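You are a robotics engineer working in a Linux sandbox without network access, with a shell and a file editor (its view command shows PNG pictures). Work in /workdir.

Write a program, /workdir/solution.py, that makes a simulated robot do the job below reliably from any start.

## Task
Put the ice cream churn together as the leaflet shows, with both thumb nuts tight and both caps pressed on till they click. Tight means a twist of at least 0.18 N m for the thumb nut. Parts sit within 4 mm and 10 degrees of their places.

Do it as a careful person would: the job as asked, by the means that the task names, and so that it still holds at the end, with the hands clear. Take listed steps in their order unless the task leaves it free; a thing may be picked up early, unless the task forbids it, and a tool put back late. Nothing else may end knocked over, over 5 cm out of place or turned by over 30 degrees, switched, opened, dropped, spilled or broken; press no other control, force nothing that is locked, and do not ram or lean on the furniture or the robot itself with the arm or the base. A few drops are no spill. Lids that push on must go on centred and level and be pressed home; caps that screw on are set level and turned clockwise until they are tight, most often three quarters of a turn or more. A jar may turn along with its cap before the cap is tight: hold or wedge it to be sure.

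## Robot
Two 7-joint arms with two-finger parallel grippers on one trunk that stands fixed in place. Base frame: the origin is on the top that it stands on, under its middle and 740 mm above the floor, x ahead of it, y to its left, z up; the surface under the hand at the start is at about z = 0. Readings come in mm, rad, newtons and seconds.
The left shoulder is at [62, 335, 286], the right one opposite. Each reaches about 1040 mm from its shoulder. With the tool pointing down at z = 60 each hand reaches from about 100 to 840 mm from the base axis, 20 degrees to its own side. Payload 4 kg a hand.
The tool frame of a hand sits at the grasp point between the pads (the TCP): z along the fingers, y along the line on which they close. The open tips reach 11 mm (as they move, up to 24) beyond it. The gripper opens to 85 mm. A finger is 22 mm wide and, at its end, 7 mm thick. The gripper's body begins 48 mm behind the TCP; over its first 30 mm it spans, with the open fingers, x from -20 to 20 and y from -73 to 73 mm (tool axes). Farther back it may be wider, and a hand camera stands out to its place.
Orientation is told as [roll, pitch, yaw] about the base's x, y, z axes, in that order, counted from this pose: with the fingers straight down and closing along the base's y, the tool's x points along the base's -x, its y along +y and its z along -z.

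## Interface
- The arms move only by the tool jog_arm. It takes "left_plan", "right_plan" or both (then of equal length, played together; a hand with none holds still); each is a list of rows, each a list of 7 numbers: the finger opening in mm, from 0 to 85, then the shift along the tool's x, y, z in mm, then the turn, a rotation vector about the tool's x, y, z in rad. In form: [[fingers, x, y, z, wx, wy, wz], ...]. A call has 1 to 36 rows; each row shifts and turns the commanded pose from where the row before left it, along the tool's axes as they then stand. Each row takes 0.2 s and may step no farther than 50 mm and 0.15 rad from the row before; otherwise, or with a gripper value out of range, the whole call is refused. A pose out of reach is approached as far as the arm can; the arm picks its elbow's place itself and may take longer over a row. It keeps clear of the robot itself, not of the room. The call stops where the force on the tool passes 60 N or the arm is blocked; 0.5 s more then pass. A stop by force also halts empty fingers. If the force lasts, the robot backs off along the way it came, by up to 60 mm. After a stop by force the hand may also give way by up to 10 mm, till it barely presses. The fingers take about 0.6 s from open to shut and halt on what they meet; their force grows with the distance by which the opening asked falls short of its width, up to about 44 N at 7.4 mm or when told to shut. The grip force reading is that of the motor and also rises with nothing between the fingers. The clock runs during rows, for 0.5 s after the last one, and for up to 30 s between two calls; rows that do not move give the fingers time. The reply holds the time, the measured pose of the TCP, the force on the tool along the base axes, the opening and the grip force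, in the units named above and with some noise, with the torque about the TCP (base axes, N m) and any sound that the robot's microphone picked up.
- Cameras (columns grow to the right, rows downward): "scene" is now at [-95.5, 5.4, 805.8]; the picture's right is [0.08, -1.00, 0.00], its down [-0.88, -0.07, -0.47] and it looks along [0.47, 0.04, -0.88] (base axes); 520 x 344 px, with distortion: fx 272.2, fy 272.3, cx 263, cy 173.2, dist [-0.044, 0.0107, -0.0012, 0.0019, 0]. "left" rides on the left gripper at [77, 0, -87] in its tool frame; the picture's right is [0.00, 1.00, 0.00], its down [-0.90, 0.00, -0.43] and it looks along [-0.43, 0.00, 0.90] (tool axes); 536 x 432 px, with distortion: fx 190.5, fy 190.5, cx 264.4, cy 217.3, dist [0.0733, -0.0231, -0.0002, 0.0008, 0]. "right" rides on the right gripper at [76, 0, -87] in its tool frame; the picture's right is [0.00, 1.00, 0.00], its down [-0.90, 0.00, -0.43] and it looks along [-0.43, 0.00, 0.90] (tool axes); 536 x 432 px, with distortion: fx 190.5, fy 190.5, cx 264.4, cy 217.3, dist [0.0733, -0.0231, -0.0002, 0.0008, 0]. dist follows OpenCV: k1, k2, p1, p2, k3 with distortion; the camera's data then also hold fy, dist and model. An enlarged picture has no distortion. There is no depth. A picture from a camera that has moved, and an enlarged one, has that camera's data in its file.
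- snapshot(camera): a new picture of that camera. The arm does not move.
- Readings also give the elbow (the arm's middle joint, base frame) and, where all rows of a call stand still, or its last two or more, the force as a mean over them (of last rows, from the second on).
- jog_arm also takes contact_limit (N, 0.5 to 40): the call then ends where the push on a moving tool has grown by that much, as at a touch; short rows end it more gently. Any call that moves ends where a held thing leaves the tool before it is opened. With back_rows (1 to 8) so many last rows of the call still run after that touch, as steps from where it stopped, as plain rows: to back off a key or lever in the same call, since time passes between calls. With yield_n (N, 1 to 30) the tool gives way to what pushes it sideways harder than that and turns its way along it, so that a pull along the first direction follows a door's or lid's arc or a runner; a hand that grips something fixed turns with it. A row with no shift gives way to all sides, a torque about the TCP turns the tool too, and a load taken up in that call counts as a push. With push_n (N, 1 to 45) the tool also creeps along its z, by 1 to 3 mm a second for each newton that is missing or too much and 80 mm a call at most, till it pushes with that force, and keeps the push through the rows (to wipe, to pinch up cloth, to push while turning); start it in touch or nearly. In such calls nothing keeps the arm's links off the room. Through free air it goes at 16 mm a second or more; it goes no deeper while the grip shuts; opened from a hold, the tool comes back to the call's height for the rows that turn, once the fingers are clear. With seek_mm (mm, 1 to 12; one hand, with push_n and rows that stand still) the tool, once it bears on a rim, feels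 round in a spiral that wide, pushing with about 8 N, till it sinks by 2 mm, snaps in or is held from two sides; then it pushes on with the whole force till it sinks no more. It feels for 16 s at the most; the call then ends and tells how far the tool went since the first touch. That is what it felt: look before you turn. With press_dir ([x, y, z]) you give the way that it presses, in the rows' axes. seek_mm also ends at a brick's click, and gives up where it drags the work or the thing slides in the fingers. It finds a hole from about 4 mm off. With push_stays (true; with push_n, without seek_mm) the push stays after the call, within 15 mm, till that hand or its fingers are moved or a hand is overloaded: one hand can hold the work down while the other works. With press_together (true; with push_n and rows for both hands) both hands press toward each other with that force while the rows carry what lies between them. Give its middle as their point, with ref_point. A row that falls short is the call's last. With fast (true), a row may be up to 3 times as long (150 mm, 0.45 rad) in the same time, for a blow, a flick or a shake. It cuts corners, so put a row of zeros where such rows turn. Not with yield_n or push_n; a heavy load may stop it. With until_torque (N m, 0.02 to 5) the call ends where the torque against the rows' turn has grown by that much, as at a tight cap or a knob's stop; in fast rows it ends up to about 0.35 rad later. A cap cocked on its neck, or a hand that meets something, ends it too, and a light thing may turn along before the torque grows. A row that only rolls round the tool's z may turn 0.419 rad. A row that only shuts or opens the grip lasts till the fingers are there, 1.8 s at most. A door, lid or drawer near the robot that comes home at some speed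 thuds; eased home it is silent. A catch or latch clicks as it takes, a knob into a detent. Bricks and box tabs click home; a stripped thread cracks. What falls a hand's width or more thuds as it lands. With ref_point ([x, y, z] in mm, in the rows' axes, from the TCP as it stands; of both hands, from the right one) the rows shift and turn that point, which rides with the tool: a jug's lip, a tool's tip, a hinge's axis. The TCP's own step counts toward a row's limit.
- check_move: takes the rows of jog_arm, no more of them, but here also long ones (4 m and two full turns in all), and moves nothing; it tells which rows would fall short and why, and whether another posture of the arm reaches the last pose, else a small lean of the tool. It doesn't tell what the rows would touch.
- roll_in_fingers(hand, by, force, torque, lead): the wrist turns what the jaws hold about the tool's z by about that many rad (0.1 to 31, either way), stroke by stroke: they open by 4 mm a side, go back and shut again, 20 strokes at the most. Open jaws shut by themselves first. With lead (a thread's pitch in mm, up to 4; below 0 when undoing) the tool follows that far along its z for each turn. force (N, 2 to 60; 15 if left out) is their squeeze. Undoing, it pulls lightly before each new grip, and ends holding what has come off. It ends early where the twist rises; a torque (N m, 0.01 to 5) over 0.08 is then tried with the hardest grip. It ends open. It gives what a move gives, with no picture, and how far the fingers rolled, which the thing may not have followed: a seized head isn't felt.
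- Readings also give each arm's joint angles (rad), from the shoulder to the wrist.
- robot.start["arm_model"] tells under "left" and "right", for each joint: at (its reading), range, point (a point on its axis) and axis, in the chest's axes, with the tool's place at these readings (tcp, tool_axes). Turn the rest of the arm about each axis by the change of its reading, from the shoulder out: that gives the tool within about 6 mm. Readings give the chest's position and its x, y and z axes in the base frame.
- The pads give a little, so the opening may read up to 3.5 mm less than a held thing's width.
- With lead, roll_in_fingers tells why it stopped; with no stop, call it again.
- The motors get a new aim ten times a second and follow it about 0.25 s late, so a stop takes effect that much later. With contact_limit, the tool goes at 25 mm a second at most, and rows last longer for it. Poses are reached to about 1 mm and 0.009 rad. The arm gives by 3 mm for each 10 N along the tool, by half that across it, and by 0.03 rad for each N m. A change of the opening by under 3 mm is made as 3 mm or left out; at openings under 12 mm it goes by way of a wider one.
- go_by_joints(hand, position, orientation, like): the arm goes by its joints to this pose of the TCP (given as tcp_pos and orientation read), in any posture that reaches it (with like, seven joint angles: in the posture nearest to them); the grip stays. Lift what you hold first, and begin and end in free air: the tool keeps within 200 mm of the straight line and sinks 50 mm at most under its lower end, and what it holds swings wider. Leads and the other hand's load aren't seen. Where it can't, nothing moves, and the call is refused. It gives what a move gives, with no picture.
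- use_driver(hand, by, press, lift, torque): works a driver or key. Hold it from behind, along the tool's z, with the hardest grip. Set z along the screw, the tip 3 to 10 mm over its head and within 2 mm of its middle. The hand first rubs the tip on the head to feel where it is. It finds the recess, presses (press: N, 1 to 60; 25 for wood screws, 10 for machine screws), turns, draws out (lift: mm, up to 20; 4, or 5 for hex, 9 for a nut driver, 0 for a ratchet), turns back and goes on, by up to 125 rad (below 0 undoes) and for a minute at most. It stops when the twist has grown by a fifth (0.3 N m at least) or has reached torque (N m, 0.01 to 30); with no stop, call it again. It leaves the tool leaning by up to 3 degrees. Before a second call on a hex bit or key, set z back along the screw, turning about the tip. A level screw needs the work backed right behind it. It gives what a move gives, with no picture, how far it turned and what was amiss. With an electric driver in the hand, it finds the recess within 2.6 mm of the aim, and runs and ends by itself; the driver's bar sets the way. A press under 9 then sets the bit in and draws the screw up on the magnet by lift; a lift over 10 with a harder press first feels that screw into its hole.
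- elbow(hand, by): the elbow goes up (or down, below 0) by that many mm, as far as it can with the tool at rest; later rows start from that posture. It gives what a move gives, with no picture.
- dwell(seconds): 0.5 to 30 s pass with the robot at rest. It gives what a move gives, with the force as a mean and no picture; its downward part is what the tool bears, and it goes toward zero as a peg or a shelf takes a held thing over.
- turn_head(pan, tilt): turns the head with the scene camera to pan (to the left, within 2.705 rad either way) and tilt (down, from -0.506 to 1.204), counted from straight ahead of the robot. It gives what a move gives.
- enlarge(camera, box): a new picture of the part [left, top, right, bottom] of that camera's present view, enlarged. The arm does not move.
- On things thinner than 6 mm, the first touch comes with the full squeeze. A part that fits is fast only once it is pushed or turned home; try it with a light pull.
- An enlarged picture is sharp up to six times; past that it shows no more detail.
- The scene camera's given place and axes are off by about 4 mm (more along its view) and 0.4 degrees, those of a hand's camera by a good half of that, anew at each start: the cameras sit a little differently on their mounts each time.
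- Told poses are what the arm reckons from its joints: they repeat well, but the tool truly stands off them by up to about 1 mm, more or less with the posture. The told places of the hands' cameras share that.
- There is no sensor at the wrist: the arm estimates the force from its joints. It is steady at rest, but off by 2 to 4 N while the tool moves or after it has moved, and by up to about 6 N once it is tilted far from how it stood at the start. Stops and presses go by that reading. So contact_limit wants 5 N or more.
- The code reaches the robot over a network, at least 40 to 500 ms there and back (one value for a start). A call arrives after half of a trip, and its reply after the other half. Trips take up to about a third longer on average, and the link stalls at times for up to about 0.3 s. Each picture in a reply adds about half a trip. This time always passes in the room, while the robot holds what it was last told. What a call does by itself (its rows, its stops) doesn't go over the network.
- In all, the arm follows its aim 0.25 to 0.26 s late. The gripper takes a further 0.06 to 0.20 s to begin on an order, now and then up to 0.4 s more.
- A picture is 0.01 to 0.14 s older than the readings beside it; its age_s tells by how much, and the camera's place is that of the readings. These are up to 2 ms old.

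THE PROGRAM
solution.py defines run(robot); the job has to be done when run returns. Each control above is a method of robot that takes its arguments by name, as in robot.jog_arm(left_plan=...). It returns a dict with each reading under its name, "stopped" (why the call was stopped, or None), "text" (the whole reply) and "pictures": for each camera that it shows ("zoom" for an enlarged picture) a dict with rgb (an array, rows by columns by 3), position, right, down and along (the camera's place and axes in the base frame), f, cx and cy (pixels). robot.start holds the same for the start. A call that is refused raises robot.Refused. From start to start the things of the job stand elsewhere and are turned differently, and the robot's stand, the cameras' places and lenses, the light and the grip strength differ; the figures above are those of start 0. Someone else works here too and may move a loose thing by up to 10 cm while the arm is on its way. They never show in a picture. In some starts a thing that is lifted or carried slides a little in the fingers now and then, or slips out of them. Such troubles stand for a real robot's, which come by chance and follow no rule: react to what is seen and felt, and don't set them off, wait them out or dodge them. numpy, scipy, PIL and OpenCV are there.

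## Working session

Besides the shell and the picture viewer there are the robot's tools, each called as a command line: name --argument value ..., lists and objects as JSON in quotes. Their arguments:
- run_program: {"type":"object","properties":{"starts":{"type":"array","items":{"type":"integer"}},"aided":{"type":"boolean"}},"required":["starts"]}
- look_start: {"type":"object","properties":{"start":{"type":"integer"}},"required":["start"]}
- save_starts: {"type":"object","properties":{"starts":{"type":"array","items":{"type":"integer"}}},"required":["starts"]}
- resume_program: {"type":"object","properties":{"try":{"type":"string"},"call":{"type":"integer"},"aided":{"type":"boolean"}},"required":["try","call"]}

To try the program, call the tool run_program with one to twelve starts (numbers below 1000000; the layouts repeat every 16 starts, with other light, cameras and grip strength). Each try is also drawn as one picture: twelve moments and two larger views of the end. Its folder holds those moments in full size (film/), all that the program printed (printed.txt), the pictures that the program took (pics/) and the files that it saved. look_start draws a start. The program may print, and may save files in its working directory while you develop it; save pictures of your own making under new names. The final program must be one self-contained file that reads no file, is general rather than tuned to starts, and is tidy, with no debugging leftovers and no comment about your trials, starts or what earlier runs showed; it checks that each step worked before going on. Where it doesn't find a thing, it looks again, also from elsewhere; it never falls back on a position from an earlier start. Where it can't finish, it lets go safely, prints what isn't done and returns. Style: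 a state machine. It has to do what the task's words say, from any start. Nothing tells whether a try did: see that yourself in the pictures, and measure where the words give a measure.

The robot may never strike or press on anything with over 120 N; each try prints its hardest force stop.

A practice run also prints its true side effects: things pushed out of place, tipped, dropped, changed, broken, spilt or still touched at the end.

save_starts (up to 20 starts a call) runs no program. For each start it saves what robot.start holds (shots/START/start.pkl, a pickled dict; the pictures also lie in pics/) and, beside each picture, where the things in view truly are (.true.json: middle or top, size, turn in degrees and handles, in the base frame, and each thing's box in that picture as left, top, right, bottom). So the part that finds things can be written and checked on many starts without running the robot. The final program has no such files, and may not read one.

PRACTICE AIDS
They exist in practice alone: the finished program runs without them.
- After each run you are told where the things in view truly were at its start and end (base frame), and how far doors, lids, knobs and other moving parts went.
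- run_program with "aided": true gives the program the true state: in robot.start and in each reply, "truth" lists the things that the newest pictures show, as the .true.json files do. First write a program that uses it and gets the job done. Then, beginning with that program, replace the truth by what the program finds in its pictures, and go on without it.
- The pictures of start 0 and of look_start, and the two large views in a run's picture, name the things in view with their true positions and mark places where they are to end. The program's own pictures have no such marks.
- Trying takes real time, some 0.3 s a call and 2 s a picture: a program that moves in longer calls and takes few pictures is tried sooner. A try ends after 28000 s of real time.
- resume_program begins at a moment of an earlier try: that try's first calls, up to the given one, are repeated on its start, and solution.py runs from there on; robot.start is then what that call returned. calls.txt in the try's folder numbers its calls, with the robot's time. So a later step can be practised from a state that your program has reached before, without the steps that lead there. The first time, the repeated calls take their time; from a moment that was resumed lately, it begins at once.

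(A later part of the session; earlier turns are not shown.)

```bash
cd /workdir; cat src/h_job.py
```

```text
# ---------------------------------------------------------------------------------- the job

HEAD_TILT, HEAD_PANS = 1.1, (0.7, -0.7, 1.5, -1.5, 0.0)
MAST_JOINTS = [60 * BALL, (*MAST, 110) + 40 * BALL, (*MAST, 360) + 32 * BALL]
GOOD_FIT, CLEAR_FIT, SHARP_FIT = 0.33, 0.43, 0.6
SNUG, TIGHT = (0.25, 0.22, 0.2), 0.33
MOST_SETBACKS, MOST_PLANS = 25, 30
RETRY_SHIFTS = [(0, 0, 0)] * 4 + [size * heading(k * np.pi / 2 + size) for size in (1.5, 3) for k in range(4)]


class Job:
    """The state machine. Each state is a method that returns the next one."""

    def __init__(self, robot):
        self.robot, self.bench, self.hands = robot, Bench(), {}
        for name in ("left", "right"):
            self.hands[name] = Hand(robot, name, self.hands, self.bench)
        self.steps = list(STEPS)
        self.wanted = [TUB, RACK, CAN, LID, BRIDGE, CRANK, GRIP, NUT, NUT, COLLAR, SHAFT_CAP, GRIP_CAP]
        self.hand = self.plan = self.lost = None
        self.missed = []
        self.setbacks = self.plans = self.tries = self.presses = 0

    def run(self):
        state = self.clear_view
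        while state:
            try:
                state = state()
            except (Trouble, self.robot.Refused) as trouble:
                print(f"Setback: {trouble}.")
                self.setbacks += 1
                state = self.recover if self.setbacks <= MOST_SETBACKS else self.give_up
                state = state if self.steps else None

    @property
    def step(self):
        return self.steps[0]

    def seat(self):
        """The seat of this step, turned as planned."""
        return self.step.seat(self.bench) @ self.plan.goal

    def take_over(self, hand):
        """Let this hand work and the other one rest."""
        for other in self.hands.values():
            if other is not hand:
                other.park()
        self.hand = hand
        hand.get_ready()

    # Looking for things

    def robot_bodies(self):
        return [np.r_[low, high] for low, high in zip(MAST_JOINTS, MAST_JOINTS[1:])] + [
            body for hand in self.hands.values() for body in hand.bodies()]

    def head_view(self, pan):
        self.robot.turn_head(pan=pan, tilt=HEAD_TILT)
        return View(self.robot.snapshot(camera="scene")["pictures"]["scene"])

    def head_sight(self, view):
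        def zoom(points, margin):
            return View(self.robot.enlarge(camera="scene", box=view.frame_round(points, margin))["pictures"]["zoom"])

        neck = np.r_[MAST_JOINTS[-1], apply(view.camera, (0, 90, 120) + 14 * BALL)]
        return Sight(view, zoom, self.bench.table, self.robot_bodies() + [neck])

    def hand_sight(self, hand, focus=None):
        return Sight(hand.snapshot(), hand.close_up, self.bench.table, self.robot_bodies(), focus)

    def lookouts(self, focus):
        """Take a hand high over one point of the table after another, the nearest to the focus first."""
        points = sorted(self.bench.table.grid(150, 50), key=lambda point: np.linalg.norm(point - focus))
        for point in [focus] + [point for point in points if np.linalg.norm(point - focus) > 70]:
            ways = []
            for hand in self.hands.values():
                wished = np.r_[hand.polar(upright(*point))[:2] - (0, 60), 330, 0, 0]
                station = hand.within_reach(wished)
                effort = hand.effort([hand.from_polar(station)], hand.hull(), self.bench.discs())
                ways.append((effort + abs(station[1] - wished[1]) / 20 + 4 * (hand is not self.hand), hand, station))
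            effort, hand, station = min(ways, key=lambda way: way[0])
            if effort < 25:
                self.take_over(hand)
                route = hand.checked_route(hand.from_polar(station))
                if route:
                    hand.move(route)
                    yield hand

    def sights(self):
        """Ever new sights of the table, beginning where a lost part was last."""
        if self.lost:
            focus = self.lost.place[:3, 3] * (1, 1, 0)
            yield from (self.hand_sight(hand, focus) for hand in islice(self.lookouts(focus), 4))
            self.hand.park()
        yield from (self.head_sight(self.head_view(pan)) for pan in HEAD_PANS[::-1])
        self.robot.turn_head(pan=0, tilt=HEAD_TILT)
        yield from (self.hand_sight(hand) for hand in self.hands.values())
        if not self.lost:
            tubs = [part.place[:3, 3] for part in self.bench.parts if part.kind is TUB]
            focus = tubs[0] if tubs else self.bench.table.frame[:3, 3]
        yield from (self.hand_sight(hand) for hand in self.lookouts(focus))

    def pick_out(self, sight, kind):
        """Note a wanted thing if the sight shows it, but not where it was twice sought in vain."""
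        lost = self.lost and self.lost.kind is kind
        missed = [part for part in self.missed if part.kind is kind]
        known = self.bench.parts + [part for part in missed
                                    if sum(apart(part.place, other.place) < 25 for other in missed) > 1]

        def is_new(place):
            return all(apart(place, other.place) > 20 for other in known if other.kind is kind)

        hints = [part.place @ place for part in known if lost and part.kind is RACK
                 for racked, place in zip(RACKED, RACK_PLACES) if racked is kind and is_new(part.place @ place)]
        part = sight.recognise(kind, kind.rests if lost else [kind.standing], known, hints)
        self.log_found(kind, part)
        if part and is_new(part.place):
            part.upset = bool(lost)
            self.wanted.remove(kind)
            self.bench.parts.append(part)
            if kind is RACK:
                self.bench.parts += [Part(racked, part.place @ place) for racked, place in zip(RACKED, RACK_PLACES)]
            if kind is TUB and lost:
                self.bench.shift_churn(self.lost.place)

    def lose(self, part):
        """Forget where a part is, so that it is looked for. Returns the state that does so."""
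        self.bench.parts.remove(part)
        self.wanted.append(part.kind)
        self.lost = part
        return self.search

    # Measuring

    def locate(self, hand, part, extent, marks=None):
        """Measure a part that lies within `extent` mm of where it was. Returns whether it is there."""
        kind, screens = part.kind, self.bench.screens(part)
        if hand.load:
            screens.append((hand.load.kind.shape, hand.load_place()))
        if marks is None:
            views = [hand.close_up(part.corners(), extent + 4)]
        else:
            views = [hand.close_up(apply(part.place, [mark, mark - 26 * UP]), extent + 16) for mark in marks]
        foot, loose = part.rest.foot_of(part.place), part.fitted and kind in (DASHER, CRANK)

        def fit(lean, extent):
            return fit_rest(kind.shape, part.rest, views, foot @ pose(turn=(*lean, 0)), extent,
                            min(0.015 * extent, 0.3), screens, sway=0.012 if loose else 1e-4)

        place, share = fit((0, 0), extent)
        if loose and share < SHARP_FIT:
            leaning = [fit(lean, 4) for lean in product(spaced(0.05, 0.024), repeat=2)]
            place, share = clearest(leaning + [(place, share + 0.05)])
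        self.log("locate", part, place, share, views, screens)
        if share >= GOOD_FIT:
            part.place = place
        return share >= GOOD_FIT

    def measure_load(self, hand):
        """Measure how the part lies in the fingers, unless it is mostly hidden. Returns how far it was off.

        The first look, while the part still rests where it was measured, shows how far its
        edges mislead and how clearly they show. Later looks are corrected by as much.
        """
        kind, place, screens = hand.load.kind, hand.load_place(), self.bench.screens(hand.load)
        view, twist = hand.close_up(apply(place, kind.corners), 12), 0.09 if kind in (BRIDGE, CRANK) else 0
        pivot = hand.tool @ pose(hand.hold.middle, (0, -facing_and_lean(hand.hold.tool)[1], 0))
        spread = np.array([1, 0.3, 1, 0.004, 0.03, 0.003 + twist / 5])
        if len(Edges(kind.shape, place, view, screens).points) < 0.4 * len(Edges(kind.shape, place, view).points):
            return 0.0
        seeming = place @ hand.first_look[0] if hand.first_look else place
        found, share = settle_on_edges(kind.shape, [view], seeming, spread, screens, pivot)
        if hand.first_look:
            for swing in (0, 0.2, 1.3):
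                slid, slid_share = clearest(
                    settle_on_edges(kind.shape, [view], start, spread, screens, pivot)
                    for start in slide_search(kind.shape, view, seeming, pivot, swing, twist, screens))
                shift = min(np.linalg.norm((slid - found)[:3, 3]), 25)
                if slid_share > max(share + 0.06 + shift / 100, 0.6 * hand.first_look[1]):
                    print("  SLID", kind.name, swing, round(share, 2), round(slid_share, 2), (slid - seeming)[:3, 3])
                    found, share = slid, slid_share
                if swing and share > 0.6 * hand.first_look[1]:
                    break
        else:
            level = tool_pose(pivot[:3, 3], facing_and_lean(hand.tool)[0])
            resting, _ = settle_on_edges(kind.shape, [view], place, spread * (1, 1, 0.03, 1, 0.3, 1), screens, level)
            hand.first_look = inverse(resting) @ found, share
        found = found @ inverse(hand.first_look[0])
        self.log("held", hand.load, found, share, [view], screens, place)
        hand.in_hand = inverse(hand.tool) @ found
        return np.linalg.norm(found[:3, 3] - place[:3, 3])

    def place_on_seat(self, hand, part):
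        """Where on or above its seat the part is seen, or None. Unless it shows on the seat, more views are taken."""
        shape, seat, screens = part.kind.shape, part.place, self.bench.screens(part)
        turns, swing = (np.arange(0, part.rest.period, 0.4), 0.2) if part.upset else ([0], 0.06)
        feet = [seat @ upright(0, 0, height, turn) for height in np.arange(0, self.step.depth + 3, 4) for turn in turns]
        base, views = raised(hand.aim, 15), []
        for rank in range(3):
            if rank:
                hand.travel(self.viewpoint(hand, base, part, [UP * part.kind.height], 60, rank))
            views.append(hand.close_up(np.r_[part.corners(), part.corners() + UP * 20], 8))
            for used in (views[-1:], views)[:len(views)]:
                fits = [fit_rest(shape, part.rest, used, foot, 3, swing, screens, 1.5, 0.01) for foot in feet]
                place, share = max(fits, key=lambda fit: fit[1] + 0.1 * part.sits_as(fit[0]))
                self.log("seated", part, place, share, used, screens)
                if share > CLEAR_FIT and part.sits_as(place):
                    return place
        return place if share > CLEAR_FIT else None

    def calibrate(self, hand):
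        """Find how the hand's camera truly sits, by viewing the tub's ears from four sides."""
        tub, views, marks = self.bench.the(TUB), [], []
        for twist in np.array([2.2, 0.75, -0.75, -2.2]) * (1 if hand.polar(hand.aim)[3] > 0 else -1):
            hand.travel(hand.from_polar(hand.within_reach(np.r_[hand.polar(tub.place)[:2], 290, twist, 0])))
            for x in (STUD_OFFSET, -STUD_OFFSET):
                view = hand.close_up(apply(tub.place, [(x, 0, EAR_TOP), (x, 0, STUD_TOP)]), 36)
                foot = level_search(TUB.shape, [view], tub.place, np.eye(4), 20, count=1)[0]
                views.append(view)
                marks.append((view, (x, 0, EAR_TOP), view.project(apply(foot, (x, 0, EAR_TOP)))))

        def model(values, view):
            return (tub.place @ upright(values[0], values[1], 0, values[2]),
                    view.camera @ pose(values[3:6], values[6:]))

        def misses(values):
            pixels = [view.pixels(apply(inverse(model(values, view)[1]) @ model(values, view)[0], point)) - pixel
                      for view, point, pixel in marks]
            return np.r_[np.ravel(pixels) / 3, values / spread]

        spread = np.array([10, 10, 0.05, 3, 3, 3, 0.005, 0.005, 0.005])
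        start = least_squares(misses, np.zeros(9), x_scale=spread, loss="soft_l1").x
        values, share = adjust(TUB.shape, views, model, spread, start=start)
        print("calibrated", hand.name, start.round(3), values.round(3), share)
        if share > CLEAR_FIT:
            tub.place = model(values, views[0])[0]
            hand.mount, hand.calibrated = hand.mount @ pose(values[3:6], values[6:]), True

    def viewpoint(self, hand, base, part, marks, radius, rank=0):
        """A pose of the tool near the base from which its camera sees the marks on a part well."""
        hull, discs, screens = hand.hull(), self.bench.discs(), self.bench.screens(part)
        facing, options = facing_and_lean(base)[0], []
        for height, forward, sideways in product((0, 35, 70), (-80, -60, -40, -20, 0, 30),
                                                 (-85, -55, -35, 0, 35, 55, 85)):
            shift = sideways * heading(facing + np.pi / 2) - forward * heading(facing) + height * UP
            tool = shifted(base, shift)
            held = [(hand.load.kind.shape, tool @ hand.in_hand)] if hand.load else []
            edges = Edges(part.kind.shape, part.place, View(hand.lens.picture, tool, hand.gap + 2, hand.mount),
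                          screens + held, margin=3)
            blur = max(edges.blur_at(part.place, mark, radius) for mark in marks)
            options.append((blur + np.linalg.norm(shift) / 1000, shift))
        free = (shifted(base, shift) for _, shift in sorted(options, key=lambda option: option[0])
                if np.linalg.norm(shift) >= 35 * rank
                and hand.effort([shifted(base, share * shift) for share in (1, 0.7, 0.35)], hull, discs) < 20)
        return next((tool for tool in islice(free, 12) if hand.checked_route(tool, [base])), base)

    # Handling

    def over(self, place):
        """The held part's pose above a place from which it can go straight down."""
        hull = apply(place @ inverse(self.hand.in_hand), self.hand.hull())
        return raised(place, max(self.step.depth + 10, 10 - headroom(hull, self.bench.discs(), 1)))

    def is_feasible(self, plan):
        """Ask the robot whether the arm gets to the part and on to its goal."""
        hand, start = plan.hand, hover(plan.start, plan.hold)
        goal = (plan.goal if plan.rest else self.seat()) @ plan.hold.tool
        over = raised(goal, 60 if plan.rest else max(TUB_RIM - goal[2, 3], 0) + 60)
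        carrying = next(hand.routes(over, self.bench.discs(plan.part), start), None)
        if carrying and hand.checked_route(start, [plan.start @ plan.hold.tool] * 3 + carrying + [goal] * 3):
            return True
        hand.mishaps += [plan.start @ plan.hold.tool, goal]
        return False

    def put_down(self, place, rest):
        """Put the held part on the table, as near to this pose as the way it lies in the fingers allows."""
< truncated 15 characters >art = self.hand, self.hand.load

        def tool(height):
            fitting = raised(place, height) @ inverse(hand.in_hand)
            leans_well = LEAST_LEAN - 0.05 < facing_and_lean(fitting)[1] < MOST_LEAN + 0.05
            return fitting if leans_well else raised(place, height) @ hand.hold.tool

        hand.travel(tool(40))
        self.measure_load(hand)
        hand.go(tool(16), 10)
        hand.feel(-UP * 30, 2, 6)
        part.place, part.rest, part.upset = at_height(hand.load_place(), place[2, 3]), rest, True
        part.place[:3, :3] = place[:3, :3]
        hand.let_go()

    # States

    def clear_view(self):
        """Take both hands up and aside."""
        for hand in self.hands.values():
            hand.follow(hand.straight(at_height(hand.aim, hand.rest[2, 3])))
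            hand.set_posture(ELBOW_ASIDE)
            hand.parked = True
        return self.survey

    def survey(self):
        """Find the table's outline and the leaflet that stands on it."""
        views = [self.head_view(pan) for pan in HEAD_PANS]
        self.bench.table = Table(views)
        sights = [self.head_sight(view) for view in views] + [self.hand_sight(hand) for hand in self.hands.values()]
        self.bench.parts = [Part(LEAFLET, find_leaflet(sights, self.bench.table))]
        return self.search

    def search(self):
        """Look from ever new places until all that is wanted has been seen."""
        for sight in self.sights():
            for kind in list(self.wanted):
                self.pick_out(sight, kind)
            if not self.wanted or self.lost and self.lost.kind not in self.wanted:
                break
        self.robot.turn_head(pan=0, tilt=HEAD_TILT)
        needed = [kind for kind in self.wanted if kind in (TUB, RACK, self.step.kind)]
        if needed and self.missed:
            self.missed = []
            return self.search
        self.lost = None
        if needed:
            print("Not found: " + ", ".join(kind.name for kind in needed) + ".")
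        return self.give_up if needed else self.prepare

    def prepare(self):
        """Measure both hands' cameras while the tub's ears are still bare."""
        for hand in self.hands.values():
            if not hand.calibrated:
                self.take_over(hand)
                self.calibrate(hand)
                if not hand.calibrated:
                    self.lose(self.bench.the(TUB))
                    raise Trouble("the tub's ears were not seen clearly")
        return self.choose

    def choose(self):
        """Choose the part, the hand and the hold for the next move."""
        kind, self.plans = self.step.kind, self.plans + 1
        parts = [part for part in self.bench.parts if part.kind is kind and not part.fitted]
        if not parts:
            return self.search
        upset = [part for part in parts if part.upset]
        self.plan = easiest(Planner(part, self.step, self.bench, list(self.hands.values()), self.hand).plan()
                            for part in upset or parts)
        if self.plan.effort == np.inf or self.plans > MOST_PLANS:
            print(f"No hand can take the {kind.name}.")
            return self.give_up
        self.plan.part.place = self.plan.start
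        self.log_plan()
        self.take_over(self.plan.hand)
        self.hand.opening = self.plan.hold.opening
        return self.approach if self.is_feasible(self.plan) else self.choose

    def approach(self):
        """Go over the part and see how it lies now."""
        hand, part, rest = self.hand, self.plan.part, self.plan.part.rest
        hand.mishaps.append(part.place @ self.plan.hold.tool)
        hand.travel(hover(part.place, self.plan.hold))
        if part.upset and part.kind.compact:
            seen, _ = tell_rest(part, hand.close_up(part.corners(), 25), part.kind.rests, self.bench.screens(part))
            self.log_found(part.kind, seen)
            part.upset = seen.rest is not rest
            part.place, part.rest = seen.place, seen.rest
        if not self.locate(hand, part, 22):
            print(f"The {part.kind.name} is not where it was.")
            self.missed.append(part)
            return self.lose(part)
        hand.mishaps.pop()
        part.turn_like(self.plan.start)
        moved = apart(self.plan.start, part.place) > 3 or angle_between(self.plan.start, part.place) > 0.1
        return self.choose if moved or part.rest is not rest else self.take

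    def take(self):
        """Go in, look once more, close the fingers and lift the part."""
        hand, part, hold = self.hand, self.plan.part, self.plan.hold
        hand.mishaps.append(part.place @ hold.tool)
        ready = backed_off(part.place @ hold.tool, hold.depth + 12)
        if hand.follow(hand.straight(ready, 5), contact_limit=8) or not self.locate(hand, part, 3):
            self.lose(part)
            raise Trouble(f"the {part.kind.name} is no longer where it was")
        grasp = part.place @ hold.tool
        hand.go_exactly(backed_off(grasp, hold.depth + 8), hold.middle, 0.5)
        if hand.feel((grasp - hand.tool)[:3, 3], 4, 7) and np.linalg.norm((grasp - hand.tool)[:3, 3]) > 2.5:
            part.upset = True
            raise Trouble(f"the fingers met something at the {part.kind.name}")
        hand.hold = hold
        hand.set_fingers(0)
        print("gap", hand.gap, "force", hand.force, "tool", (hand.tool - grasp)[:3, 3])
        if not hand.grips():
            hand.set_fingers(hold.opening)
            self.lose(part)
            raise Trouble(f"the fingers did not close on the {part.kind.name}")
        hand.mishaps.pop()
        hand.load, hand.first_look, part.held = part, None, True
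        hand.in_hand = between_pads(inverse(hand.tool) @ part.place, hold)
        self.measure_load(hand)
        hand.go(raised(hand.aim, 30 if part.place[2, 3] < 20 and part.kind is not DASHER else 55), 8)
        return self.set_down if self.plan.rest else self.carry

    def set_down(self):
        """Put the held part on the planned spot of the table."""
        self.put_down(self.plan.goal, self.plan.rest)
        return self.choose

    def carry(self):
        """Bring the part near its seat and measure the seat."""
        hand, step = self.hand, self.step
        support = self.bench.the(step.support)
        base = raised(self.over(self.seat()), 10) @ inverse(hand.in_hand)
        hand.travel(self.viewpoint(hand, base, support, step.marks, 31, self.tries % 2))
        marks = None if step.kind in (DASHER, SCRAPER) else step.marks
        if not (self.locate(hand, support, 6, marks) or self.locate(hand, support, 25)):
            print(f"The {support.kind.name} is not seen where it was.")
            return self.retry
        self.measure_load(hand)
        return self.insert

    def insert(self):
        """Lower the part onto the mouth of its support and on to its seat."""
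        hand, step, part = self.hand, self.step, self.plan.part
        seat = shifted(self.seat(), RETRY_SHIFTS[self.tries])
        mouth = shifted(seat, step.askew(self.bench) + UP * step.depth)
        over, entry = self.over(raised(mouth, -step.depth)), raised(mouth, 10)
        if angle_between(hand.in_hand, inverse(hand.hold.tool)) > 0.4:
            return self.retake
        hand.go(raised(over, 10) @ inverse(hand.in_hand))
        hand.bring(over)
        if over[2, 3] > entry[2, 3] + 5:
            if hand.feel(UP * (entry[2, 3] - over[2, 3] + 4), 5, 8):
                return self.retry
            hand.bring(entry)
        if self.measure_load(hand) > 0.5:
            hand.bring(entry)
        for limit in (6, 12, 20):
            if limit > 12 and hand.lowest() > mouth[2, 3] - 1.5:
                break
            hand.lower(mouth, seat, limit)
            if hand.lowest() > seat[2, 3] + 3:
                self.measure_load(hand)
            print("  down", limit, "off seat", (hand.load_place() - seat)[:3, 3].round(1), "force", hand.force)
            if seat[2, 3] - 6.5 < hand.lowest() < seat[2, 3] + 3:
                part.place, part.rest, part.fitted, part.upset = self.seat(), part.kind.standing, True, False
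                if part.kind is LID:
                    dasher = self.bench.the(DASHER)
                    dasher.place = upright(*dasher.place[:3, 3], yaw_of(dasher.place))
                hand.let_go()
                return self.inspect
        return self.retry

    def retry(self):
        """Lift a part that did not go in, to measure again or to take it anew."""
        print(f"The {self.step.kind.name} did not go in.")
        self.tries += 1
        self.hand.rise()
        if self.tries >= len(RETRY_SHIFTS):
            return self.give_up
        return self.retake if self.tries % 3 == 0 and self.step.kind is not DASHER else self.carry

    def retake(self):
        """Put the held part back on the table, to take it anew."""
        hand, part = self.hand, self.hand.load
        planner = Planner(part, self.step, self.bench, [hand], hand)
        places = [place for _, place in sorted((planner.grasp(hand, hand.hold, part.kind.standing, spot)
                                                for spot in self.bench.free_spots(part, 12)), key=lambda way: way[0])]
        reached = (place for place in places
                   if hand.checked_route(raised(place, 40) @ hand.hold.tool, [place @ hand.hold.tool] * 3))
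        self.put_down(next(reached, places[0]), part.kind.standing)
        return self.choose

    def inspect(self):
        """See that the part sits on its seat. One that was felt to land there may be hidden."""
        hand, part = self.hand, self.plan.part
        hand.set_fingers(max(hand.opening, 30))
        place = self.place_on_seat(hand, part)
        if place is None and part.upset:
            print(f"The {part.kind.name} is not on its seat.")
            return self.lose(part)
        part.upset = False
        if place is not None and not part.sits_as(place):
            print(f"The {part.kind.name} does not sit right.")
            part.place, part.fitted = upright(*place[:3, 3], yaw_of(place)), False
            return self.choose
        self.tries = 0
        return {NUT: self.screw, SHAFT_CAP: self.press, GRIP_CAP: self.press}.get(part.kind, self.advance)

    def screw(self):
        """Run the nut down its thread, until the twist rises, and tighten it."""
        hand, nut, hold = self.hand, self.plan.part, self.plan.hold
        bottom = self.seat()[2, 3] - THREAD_LENGTH

        def roll(by, force, torque):
            hand.go(shifted(hand.aim, (nut.place @ hold.tool - hand.aim)[:3, 3]))
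            turned, hard = hand.roll(by, force, torque)
            nut.place = at_height(nut.place, max(nut.place[2, 3] - THREAD_PITCH * turned / (2 * np.pi), bottom))
            print("  roll", turned, hard)
            return hard

        hand.opening, above = hold.opening, backed_off(nut.place @ hold.tool, hold.depth + 8)
        hand.travel(raised(above, 30))
        hand.go_exactly(above, hold.middle, 0.5)
        hand.feel(-UP * (hold.depth + 8), 4, 7)
        tight = any(roll(15.0, 20, SNUG[self.tries]) for _ in range(5))
        for _ in range(2):
            tight |= roll(2.0, 60, TIGHT)
        hand.go(raised(hand.aim, hold.depth + 38), 10)
        self.tries += 1
        if self.tries < len(SNUG) and not (tight and nut.place[2, 3] < bottom + 1.5):
            return self.screw
        return self.advance if tight else self.give_up

    def press(self):
        """Press the caps with shut fingers, harder each time, until each has been heard to click."""
        caps = [part for part in self.bench.parts if part.fitted and part.kind in (SHAFT_CAP, GRIP_CAP)]
        if self.hand.caps_home >= len(caps):
            return self.advance
        if self.presses >= 6:
            return self.give_up
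        earlier = len(caps) == 2 and (self.hand.caps_home == 0 or self.presses % 2)
        cap, self.presses = self.bench.the(SHAFT_CAP) if earlier else self.plan.part, self.presses + 1
        top, hull, discs = apply(cap.place, UP * cap.kind.height), gripper_hull(0), self.bench.discs()
        slant = pose(top, 0.07 * (cap.kind is GRIP_CAP) * self.bench.the(CRANK).place[:3, 1])
        ways = [(hand.effort([raised(tool, 10), raised(tool, 40)], hull, discs) + 3 * (hand is not self.hand)
                 + 0.2 * angle_between(tool, hand.aim), hand, tool) for hand in self.hands.values()
                for tool in (slant @ tool_pose(UP * fingertip(0), k * ROUND) for k in range(24))]
        _, hand, tool = min(ways, key=lambda way: way[0])
        self.take_over(hand)
        hand.opening, before = 0.0, hand.caps_home
        hand.travel(raised(tool, 40))
        for force in (14, 24, 34, 45, 45):
            if hand.caps_home <= before:
                hand.go_exactly(raised(tool, 6), (0, 0, 20), 0.5)
                hand.feel(-UP * 14, 2, 6)
                hand.follow([hand.aim] * 10, push_n=force, push_stays=True)
                print("  press", cap.kind.name, force, hand.force, (hand.tool - tool)[:3, 3], hand.caps_home)
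                hand.aim = hand.tool.copy()
                hand.go(raised(tool, 10), 2)
        hand.go(raised(tool, 40))
        return self.press

    def advance(self):
        """Go on to the next step."""
        self.steps.pop(0)
        self.plans = self.tries = self.presses = 0
        for hand in self.hands.values():
            hand.mishaps.clear()
        return self.choose if self.steps else self.finish

    def recover(self):
        """Get clear after a setback and work out how to go on."""
        hand = self.hand
        if hand is None:
            return self.search if self.bench.parts else self.clear_view
        if hand.load and not hand.grips():
            part = hand.load
            part.place, part.rest = hand.load_place(), part.kind.standing
            over_seat = not self.plan.rest and apart(part.place, self.seat()) < 15
            hand.unload()
            hand.set_fingers(hand.hold.opening)
            if over_seat:
                part.place, part.fitted, part.upset = self.seat(), True, True
            else:
                self.lose(part)
        hand.rise()
        if hand.load:
            hand.get_ready()
            return self.set_down if self.plan.rest else self.retry
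        if self.lost:
            return self.search
        return self.inspect if self.plan and self.plan.part.fitted and self.plans else self.prepare

    def give_up(self):
        """Say what is not done, put down what is held and draw the hands clear."""
        print("Not done: " + ", ".join(step.kind.name for step in self.steps) + ".")
        try:
            if self.hand and self.hand.load:
                self.retake()
        finally:
            self.steps = []
        for hand in self.hands.values():
            hand.park()

    def finish(self):
        for hand in self.hands.values():
            hand.park()
        print("The churn is put together.")
```

```bash
cd /workdir; cat src/a_geom.py src/b_shapes.py
```

```text
"""Put the ice cream churn together as its leaflet shows.

Lengths are in mm and angles in rad. Poses are 4 x 4 matrices. A part's own frame has its origin
in the middle of its underside, z up, and x along its long side.
"""
import re
from functools import lru_cache
from itertools import islice, product

import cv2
import numpy as np
from scipy.ndimage import maximum_filter1d
from scipy.optimize import least_squares
from scipy.spatial.transform import Rotation

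UP = np.array([0.0, 0.0, 1.0])
TOOL_DOWN = np.diag([-1.0, 1.0, -1.0, 1.0])
BALL = np.array([way / np.linalg.norm(way) for way in np.array(list(product((-1, 0, 1), repeat=3))) if way.any()])


# ---------------------------------------------------------------------------------- poses

def pose(shift=(0, 0, 0), turn=(0, 0, 0)):
    matrix = np.eye(4)
    matrix[:3, :3] = cv2.Rodrigues(np.array(turn, float))[0]
    matrix[:3, 3] = shift
    return matrix


def upright(x, y, z=0.0, yaw=0.0):
    return pose((x, y, z), (0, 0, yaw))


def inverse(matrix):
    result = np.eye(4)
    result[:3, :3] = matrix[:3, :3].T
    result[:3, 3] = -matrix[:3, :3].T @ matrix[:3, 3]
    return result


def apply(matrix, points):
    return np.asarray(points, float) @ matrix[:3, :3].T + matrix[:3, 3]


def shifted(matrix, shift):
    result = matrix.copy()
    result[:3, 3] += shift
    return result


def raised(matrix, height):
    return shifted(matrix, UP * height)


def at_height(matrix, z):
    return raised(matrix, z - matrix[2, 3])


def turn_of(matrix):
    return Rotation.from_matrix(matrix[:3, :3]).as_rotvec()


def yaw_of(matrix):
    return np.arctan2(matrix[1, 0], matrix[0, 0])


def lean_of(matrix):
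    return np.arccos(min(1.0, abs(matrix[2, 2])))


def wrap(angle, period=2 * np.pi):
    return (angle + period / 2) % period - period / 2


def apart(a, b):
    """The level distance between two poses."""
    return np.linalg.norm(a[:2, 3] - b[:2, 3])


def angle_between(a, b):
    return np.linalg.norm(turn_of(inverse(a) @ b))


def heading(angle):
    return np.array([np.cos(angle), np.sin(angle), 0.0])


def tool_pose(point, facing, lean=0.0):
    """Fingers down at the point, the camera on the side `facing`, leaning away from the camera."""
    return upright(*point, facing + np.pi) @ TOOL_DOWN @ pose(turn=(0, lean, 0))


def facing_and_lean(tool):
    facing = np.arctan2(-tool[0, 1], tool[1, 1]) + np.pi
    return facing, np.arctan2(tool[:3, 2] @ heading(facing), -tool[2, 2])


def backed_off(tool, distance):
    return tool @ pose(-distance * UP)


# ---------------------------------------------------------------------------------- shapes

class Shape:
    """The edges that a camera can see on a thing, and the convex solids that hide them."""

    def __init__(self):
        self.points, self.tangents, self.flanks, self.solids = [], [], [], []
        self.walls = []

    def ring(self, radius, z, at=(0, 0), span=(0, 2 * np.pi), step=1.2):
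        count = int(np.clip(radius * (span[1] - span[0]) / step, 10, 90))
        angle = span[0] + (np.arange(count) + 0.5) * (span[1] - span[0]) / count
        cos, sin = np.cos(angle), np.sin(angle)
        self.points.append(np.c_[at[0] + radius * cos, at[1] + radius * sin, np.full(count, z)])
        self.tangents.append(np.c_[-sin, cos, np.zeros(count)])
        return self

    def line(self, start, end, step=1.2):
        start, end = np.array(start, float), np.array(end, float)
        length = np.linalg.norm(end - start)
        count = int(np.clip(length / step, 3, 24))
        self.points.append(start + np.outer((np.arange(count) + 1) / (count + 1), end - start))
        self.tangents.append(np.tile((end - start) / length, (count, 1)))
        return self

    def oblong(self, half_x, half_y, z, at=(0, 0), step=1.2):
        corners = [(at[0] + i * half_x, at[1] + j * half_y, z)
                   for i, j in ((-1, -1), (1, -1), (1, 1), (-1, 1))]
        for start, end in zip(corners, corners[1:] + corners[:1]):
            self.line(start, end, step)
        return self

    def uprights(self, half_x, half_y, low, high, at=(0, 0)):
        for i, j in ((-1, -1), (1, -1), (1, 1), (-1, 1)):
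            x, y = at[0] + i * half_x, at[1] + j * half_y
            self.line((x, y, low), (x, y, high), 3.0)
        return self

    def box(self, low, high):
        self.solids.append((np.r_[np.eye(3), -np.eye(3)], np.r_[high, np.negative(low)]))
        return self

    def prism(self, corners, low, high):
        corners = np.array(corners, float)
        sides = np.roll(corners, -1, 0) - corners
        normals = np.c_[sides[:, 1], -sides[:, 0]] / np.linalg.norm(sides, axis=1)[:, None]
        self.solids.append((np.r_[np.c_[normals, np.zeros(len(corners))], [UP, -UP]],
                            np.r_[(normals * corners).sum(1), high, -low]))
        return self

    def turned(self, profile, at=(0, 0), flanks=True):
        """A round body with a convex profile of (radius, z), from the bottom up."""
        angle = np.arange(32) * np.pi / 16
        normals, offsets = [[UP, -UP]], [[profile[-1][1], -profile[0][1]]]
        for (r0, z0), (r1, z1) in zip(profile, profile[1:]):
            slope = (r0 - r1) / (z1 - z0)
            normal = np.c_[np.cos(angle), np.sin(angle), np.full(32, slope)] / np.hypot(1, slope)
            rim = np.c_[at[0] + r0 * np.cos(angle), at[1] + r0 * np.sin(angle), np.full(32, z0)]
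            normals.append(normal)
            offsets.append((normal * rim).sum(1))
            if flanks and z1 - z0 > 3:
                self.flanks.append((np.array(at, float), r0, z0, r1, z1))
        self.solids.append((np.concatenate(normals), np.concatenate(offsets)))
        return self

    def wall(self, inner, outer, height):
        """The wall of an open round vessel."""
        self.walls.append((inner, outer, height))
        return self

    def including(self, other, place):
        """Take in the edges of another shape that stands on this one."""
        self.points += [apply(place, points) for points in other.points]
        self.tangents += [tangents @ place[:3, :3].T for tangents in other.tangents]
        self.flanks += [(apply(place, (*at, 0))[:2], r0, z0 + place[2, 3], r1, z1 + place[2, 3])
                        for at, r0, z0, r1, z1 in other.flanks]
        return self

    def outline(self, eye, screens=(), margin=0.6):
        """Points and tangents of the edges seen from the eye; screens are (shape, pose) in the way."""
        contour = Shape()
        for at, r0, z0, r1, z1 in self.flanks:
            offset = eye[:2] - at
            reach = (r0 + (r1 - r0) * (eye[2] - z0) / (z1 - z0)) / max(np.linalg.norm(offset), 1e-6)
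            if abs(reach) < 0.6:
                for sign in (-1, 1):
                    way = heading(np.arctan2(offset[1], offset[0]) + sign * np.arccos(reach))[:2]
                    contour.line((*(at + r0 * way), z0), (*(at + r1 * way), z1), 2.0)
        points = np.concatenate(self.points + contour.points)
        tangents = np.concatenate(self.tangents + contour.tangents)
        seen = ~self.hides(points, eye, -0.2)
        for shape, place in screens:
            back = inverse(place)
            seen &= ~shape.hides(apply(back, points), apply(back, eye), margin)
        return points[seen], tangents[seen]

    def hides(self, points, eye, margin):
        """Which of the lines from the points to the eye pass through one of the solids."""
        hidden = np.zeros(len(points), bool)
        for normals, offsets in self.solids:
            room = offsets + margin - points @ normals.T
            rate = (eye - points) @ normals.T
            crossing = room / np.where(np.abs(rate) < 1e-9, 1e-9, rate)
            leave = np.where(rate > -1e-9, crossing, 1.0).min(1)
            enter = np.where(rate <= -1e-9, crossing, 0.0).max(1)
            hidden |= np.maximum(enter, 0.0) < np.minimum(leave, 1.0)
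        for inner, outer, height in self.walls:
            ways, distances = eye - points, np.linalg.norm(points[:, :2], axis=1)
            radii = np.select([distances < inner - 1, distances > outer + 1], [inner - 1, outer + 1],
                              (inner + outer) / 2)
            lengths = np.maximum((ways[:, :2] ** 2).sum(1), 1e-9)
            nearest = -(points[:, :2] * ways[:, :2]).sum(1) / lengths
            halves = np.sqrt(np.maximum(nearest ** 2 - (distances ** 2 - radii ** 2) / lengths, 0))
            for crossing in (nearest - halves, nearest + halves):
                below_rim = points[:, 2] + crossing * ways[:, 2] < height
                hidden |= (halves > 0) & (crossing > 0) & (crossing < 1) & below_rim
        return hidden


STUD_OFFSET, STUD_TOP, EAR_TOP, TUB_RIM, TUB_FLOOR = 99.0, 162.0, 138.0, 122.0, 12.0
BLADE_OFFSET, BLADE_TOP, BAR_TOP, SHAFT_TOP = 32.0, 80.0, 34.0, 166.0
SOCKET_TOP, PIN_OFFSET, PIN_TOP, CRANK_TOP = 27.0, 66.0, 74.0, 15.0
THREAD_PITCH, THREAD_LENGTH, RACK_TOP = 1.0, 6.0, 22.0
RACK_PLACES = [upright(x, 0, z, np.pi / 2) for x, z in ((0, 0), (105, RACK_TOP), (165, RACK_TOP))]


def ears_shape():
    shape = Shape()
    for sign in (-1, 1):
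        stud, ear = (sign * STUD_OFFSET, 0), (sign * 100.25, 0)
        shape.oblong(12.75, 15, EAR_TOP, ear).ring(2.0, STUD_TOP, stud)
        shape.turned([(3, EAR_TOP), (3, STUD_TOP - 1.5), (2, STUD_TOP)], stud)
        shape.box((ear[0] - 12.75, -15, TUB_RIM), (ear[0] + 12.75, 15, EAR_TOP))
    return shape


def tub_shape():
    return ears_shape().ring(78, TUB_RIM).ring(88, TUB_RIM).wall(78, 88, TUB_RIM)


def rack_shape():
    shape = Shape().oblong(130, 30, RACK_TOP, (80, 0)).including(dasher_shape(), RACK_PLACES[0])
    return shape.including(scraper_shape(), RACK_PLACES[1]).including(scraper_shape(), RACK_PLACES[2])


def can_shape():
    shape = Shape().ring(46.9, 105.6).ring(49.6, 105.6)
    return shape.ring(5.5, SOCKET_TOP, step=1.0).ring(10.3, SOCKET_TOP, step=2.0).wall(47, 50, 105.6)


def dasher_shape():
    shape = Shape().oblong(2.7, 1.2, SHAFT_TOP, step=0.5).oblong(4, 2.5, SHAFT_TOP - 3.1, step=0.8)
    shape.uprights(4, 2.5, 139, SHAFT_TOP - 3.1).box((-4, -2.5, 138), (4, 2.5, SHAFT_TOP - 3.1))
    shape.turned([(5, BAR_TOP), (5, 136)])
    shape.oblong(44, 6, BAR_TOP, step=2.5).box((-44, -6, BAR_TOP - 8), (44, 6, BAR_TOP))
    for sign in (-1, 1):
        x = sign * BLADE_OFFSET
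        shape.oblong(3.9, 0.7, BLADE_TOP, (x, 0), 0.8).oblong(5, 2, BLADE_TOP - 4, (x, 0))
        shape.box((x - 5, -2, BAR_TOP), (x + 5, 2, BLADE_TOP - 4))
    return shape


def scraper_shape():
    shape = Shape().oblong(5.4, 2.35, 57, step=0.8).oblong(11, 5.9, 57).oblong(11, 5.5, 0.3, step=0.8)
    shape.flanks = [(np.array(corner), 1.2, 0, 1.2, 57) for corner in product((-9.8, 9.8), (-4.8, 4.8))]
    return shape.box((-10.5, -5.4, 0), (10.5, 5.4, 57))


def lid_shape():
    shape = Shape().ring(6.05, 25, step=0.7).ring(14.5, 25).ring(51.9, 9.4, step=4)
    return shape.turned([(15, 11), (15, 25)], flanks=False).turned([(51, 6), (51, 9)], flanks=False)


def bridge_shape():
    shape = Shape().ring(5.9, 9.8)
    for sign in (-1, 1):
        at = (sign * STUD_OFFSET, 0)
        shape.ring(3.55, 9.8, at).ring(12.9, 9.8, at, (-sign * np.pi / 2, np.pi - sign * np.pi / 2), 2.5)
        for side in (-1, 1):
            shape.line((0, side * 21.2, 9.8), (at[0], side * 12.9, 9.8), 5)
    return shape.prism([(-111, -11), (0, -21), (111, -11), (111, 11), (0, 21), (-111, 11)], 0, 9.8)


def collar_shape():
    shape = Shape().ring(5.45, 8, step=0.7).ring(13, 7.6).ring(13, 0.9)
    return shape.turned([(13, 0), (13, 7.6)])


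def nut_shape():
    shape = Shape().ring(3.3, 16, step=0.5).ring(12.15, 16).ring(13.15, 15).ring(13.15, 4.8)
    shape.ring(3.2, 0, step=0.7).ring(7.3, 0).ring(8, 0.7).ring(8, 3.8).turned([(7.3, 0), (8, 0.7), (8, 3.8)])
    return shape.ring(12.1, 3.8).turned([(12.1, 3.8), (13.15, 4.8), (13.15, 15), (12.15, 16)])


def crank_shape():
    top = CRANK_TOP - 0.1
    shape = Shape().oblong(4.1, 2.6, top, step=0.6).ring(13, top, span=(np.pi / 2, 1.5 * np.pi))
    shape.ring(10, top, (PIN_OFFSET, 0), (-np.pi / 2, np.pi / 2))
    for side in (-1, 1):
        shape.line((0, side * 13, top), (PIN_OFFSET, side * 10, top), 3)
    shape.ring(1.5, PIN_TOP, (PIN_OFFSET, 0))
    shape.turned([(4, top), (4, PIN_TOP - 4), (1.5, PIN_TOP)], (PIN_OFFSET, 0))
    return shape.prism([(-11, -12), (74, -9), (74, 9), (-11, 12)], 0, top)


def grip_shape():
    shape = Shape().ring(4.5, 50, step=0.6).ring(10.5, 50)
    return shape.turned([(10.5, 0), (12.9, 8), (13.9, 25), (12.9, 42), (10.5, 50)])


def shaft_cap_shape():
    shape = Shape().ring(8.3, 17).ring(11, 10.4).ring(11, 0.9)
    return shape.turned([(11, 0.9), (11, 10.4), (8.3, 17)])


def grip_cap_shape():
    shape = Shape().ring(6.05, 15, step=0.8).ring(8.05, 8.4, step=0.8).ring(8.05, 1, step=0.8)
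    return shape.turned([(8.05, 1), (8.05, 8.4), (6.05, 15)])


def fingertip(gap):
    """How far the finger tips reach beyond the TCP at this opening."""
    return np.sqrt(57.15 ** 2 - (gap / 2 - 4.9) ** 2) - 32.6


def gripper_blocks(gap):
    """The corners of boxes that make up a hand, in the tool's frame."""
    tip = fingertip(gap)
    spans = [((-half, half), (sign * (gap / 2 + inner), sign * (gap / 2 + outer)), (low, high))
             for sign in (-1, 1) for inner, outer, half, low, high in
             ((0.6, 7, 11, tip - 37.5, tip), (7, 16, 8, tip - 45, tip - 6), (1, 36, 18, -90, tip - 39))]
    return [np.array(list(product(*span))) for span in spans + [((-20, 20), (-45, 45), (-100, -48))]]


def gripper_shape(gap):
    shape = Shape()
    for corners in gripper_blocks(gap):
        shape.box(corners.min(0), corners.max(0))
    return shape


def gripper_hull(gap):
    """Points on the outside of a hand, its camera and its wrist, in the tool's frame."""
    tip, points = fingertip(gap), []
    for half, y, z in ((11, gap / 2, tip), (11, gap / 2 + 7, tip), (8, gap / 2 + 15, tip - 7),
                       (14, gap / 2 + 23, tip - 39), (15, gap / 2 + 34, -40), (20, 0, -48), (20, 20, -48),
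                       (15, 58 + gap / 6, -57), (15, 63 + gap / 9, -76)):
        points += [(x, sign * y, z) for x in (-half, 0, half) for sign in (-1, 1)]
    for x, half, z in ((-54, 17, -81), (-35, 17, -81), (62, 13, -91), (85, 13, -81), (98, 13, -102),
                       (80, 45, -122), (80, 45, -165)):
        points += [(x, y, z) for y in (-half, 0, half)]
    for radius, z in ((36, -85), (42, -140), (46, -200), (48, -260), (52, -320)):
        points += [radius * heading(angle) + UP * z for angle in np.arange(12) * np.pi / 6]
    return np.array(points, float)
```

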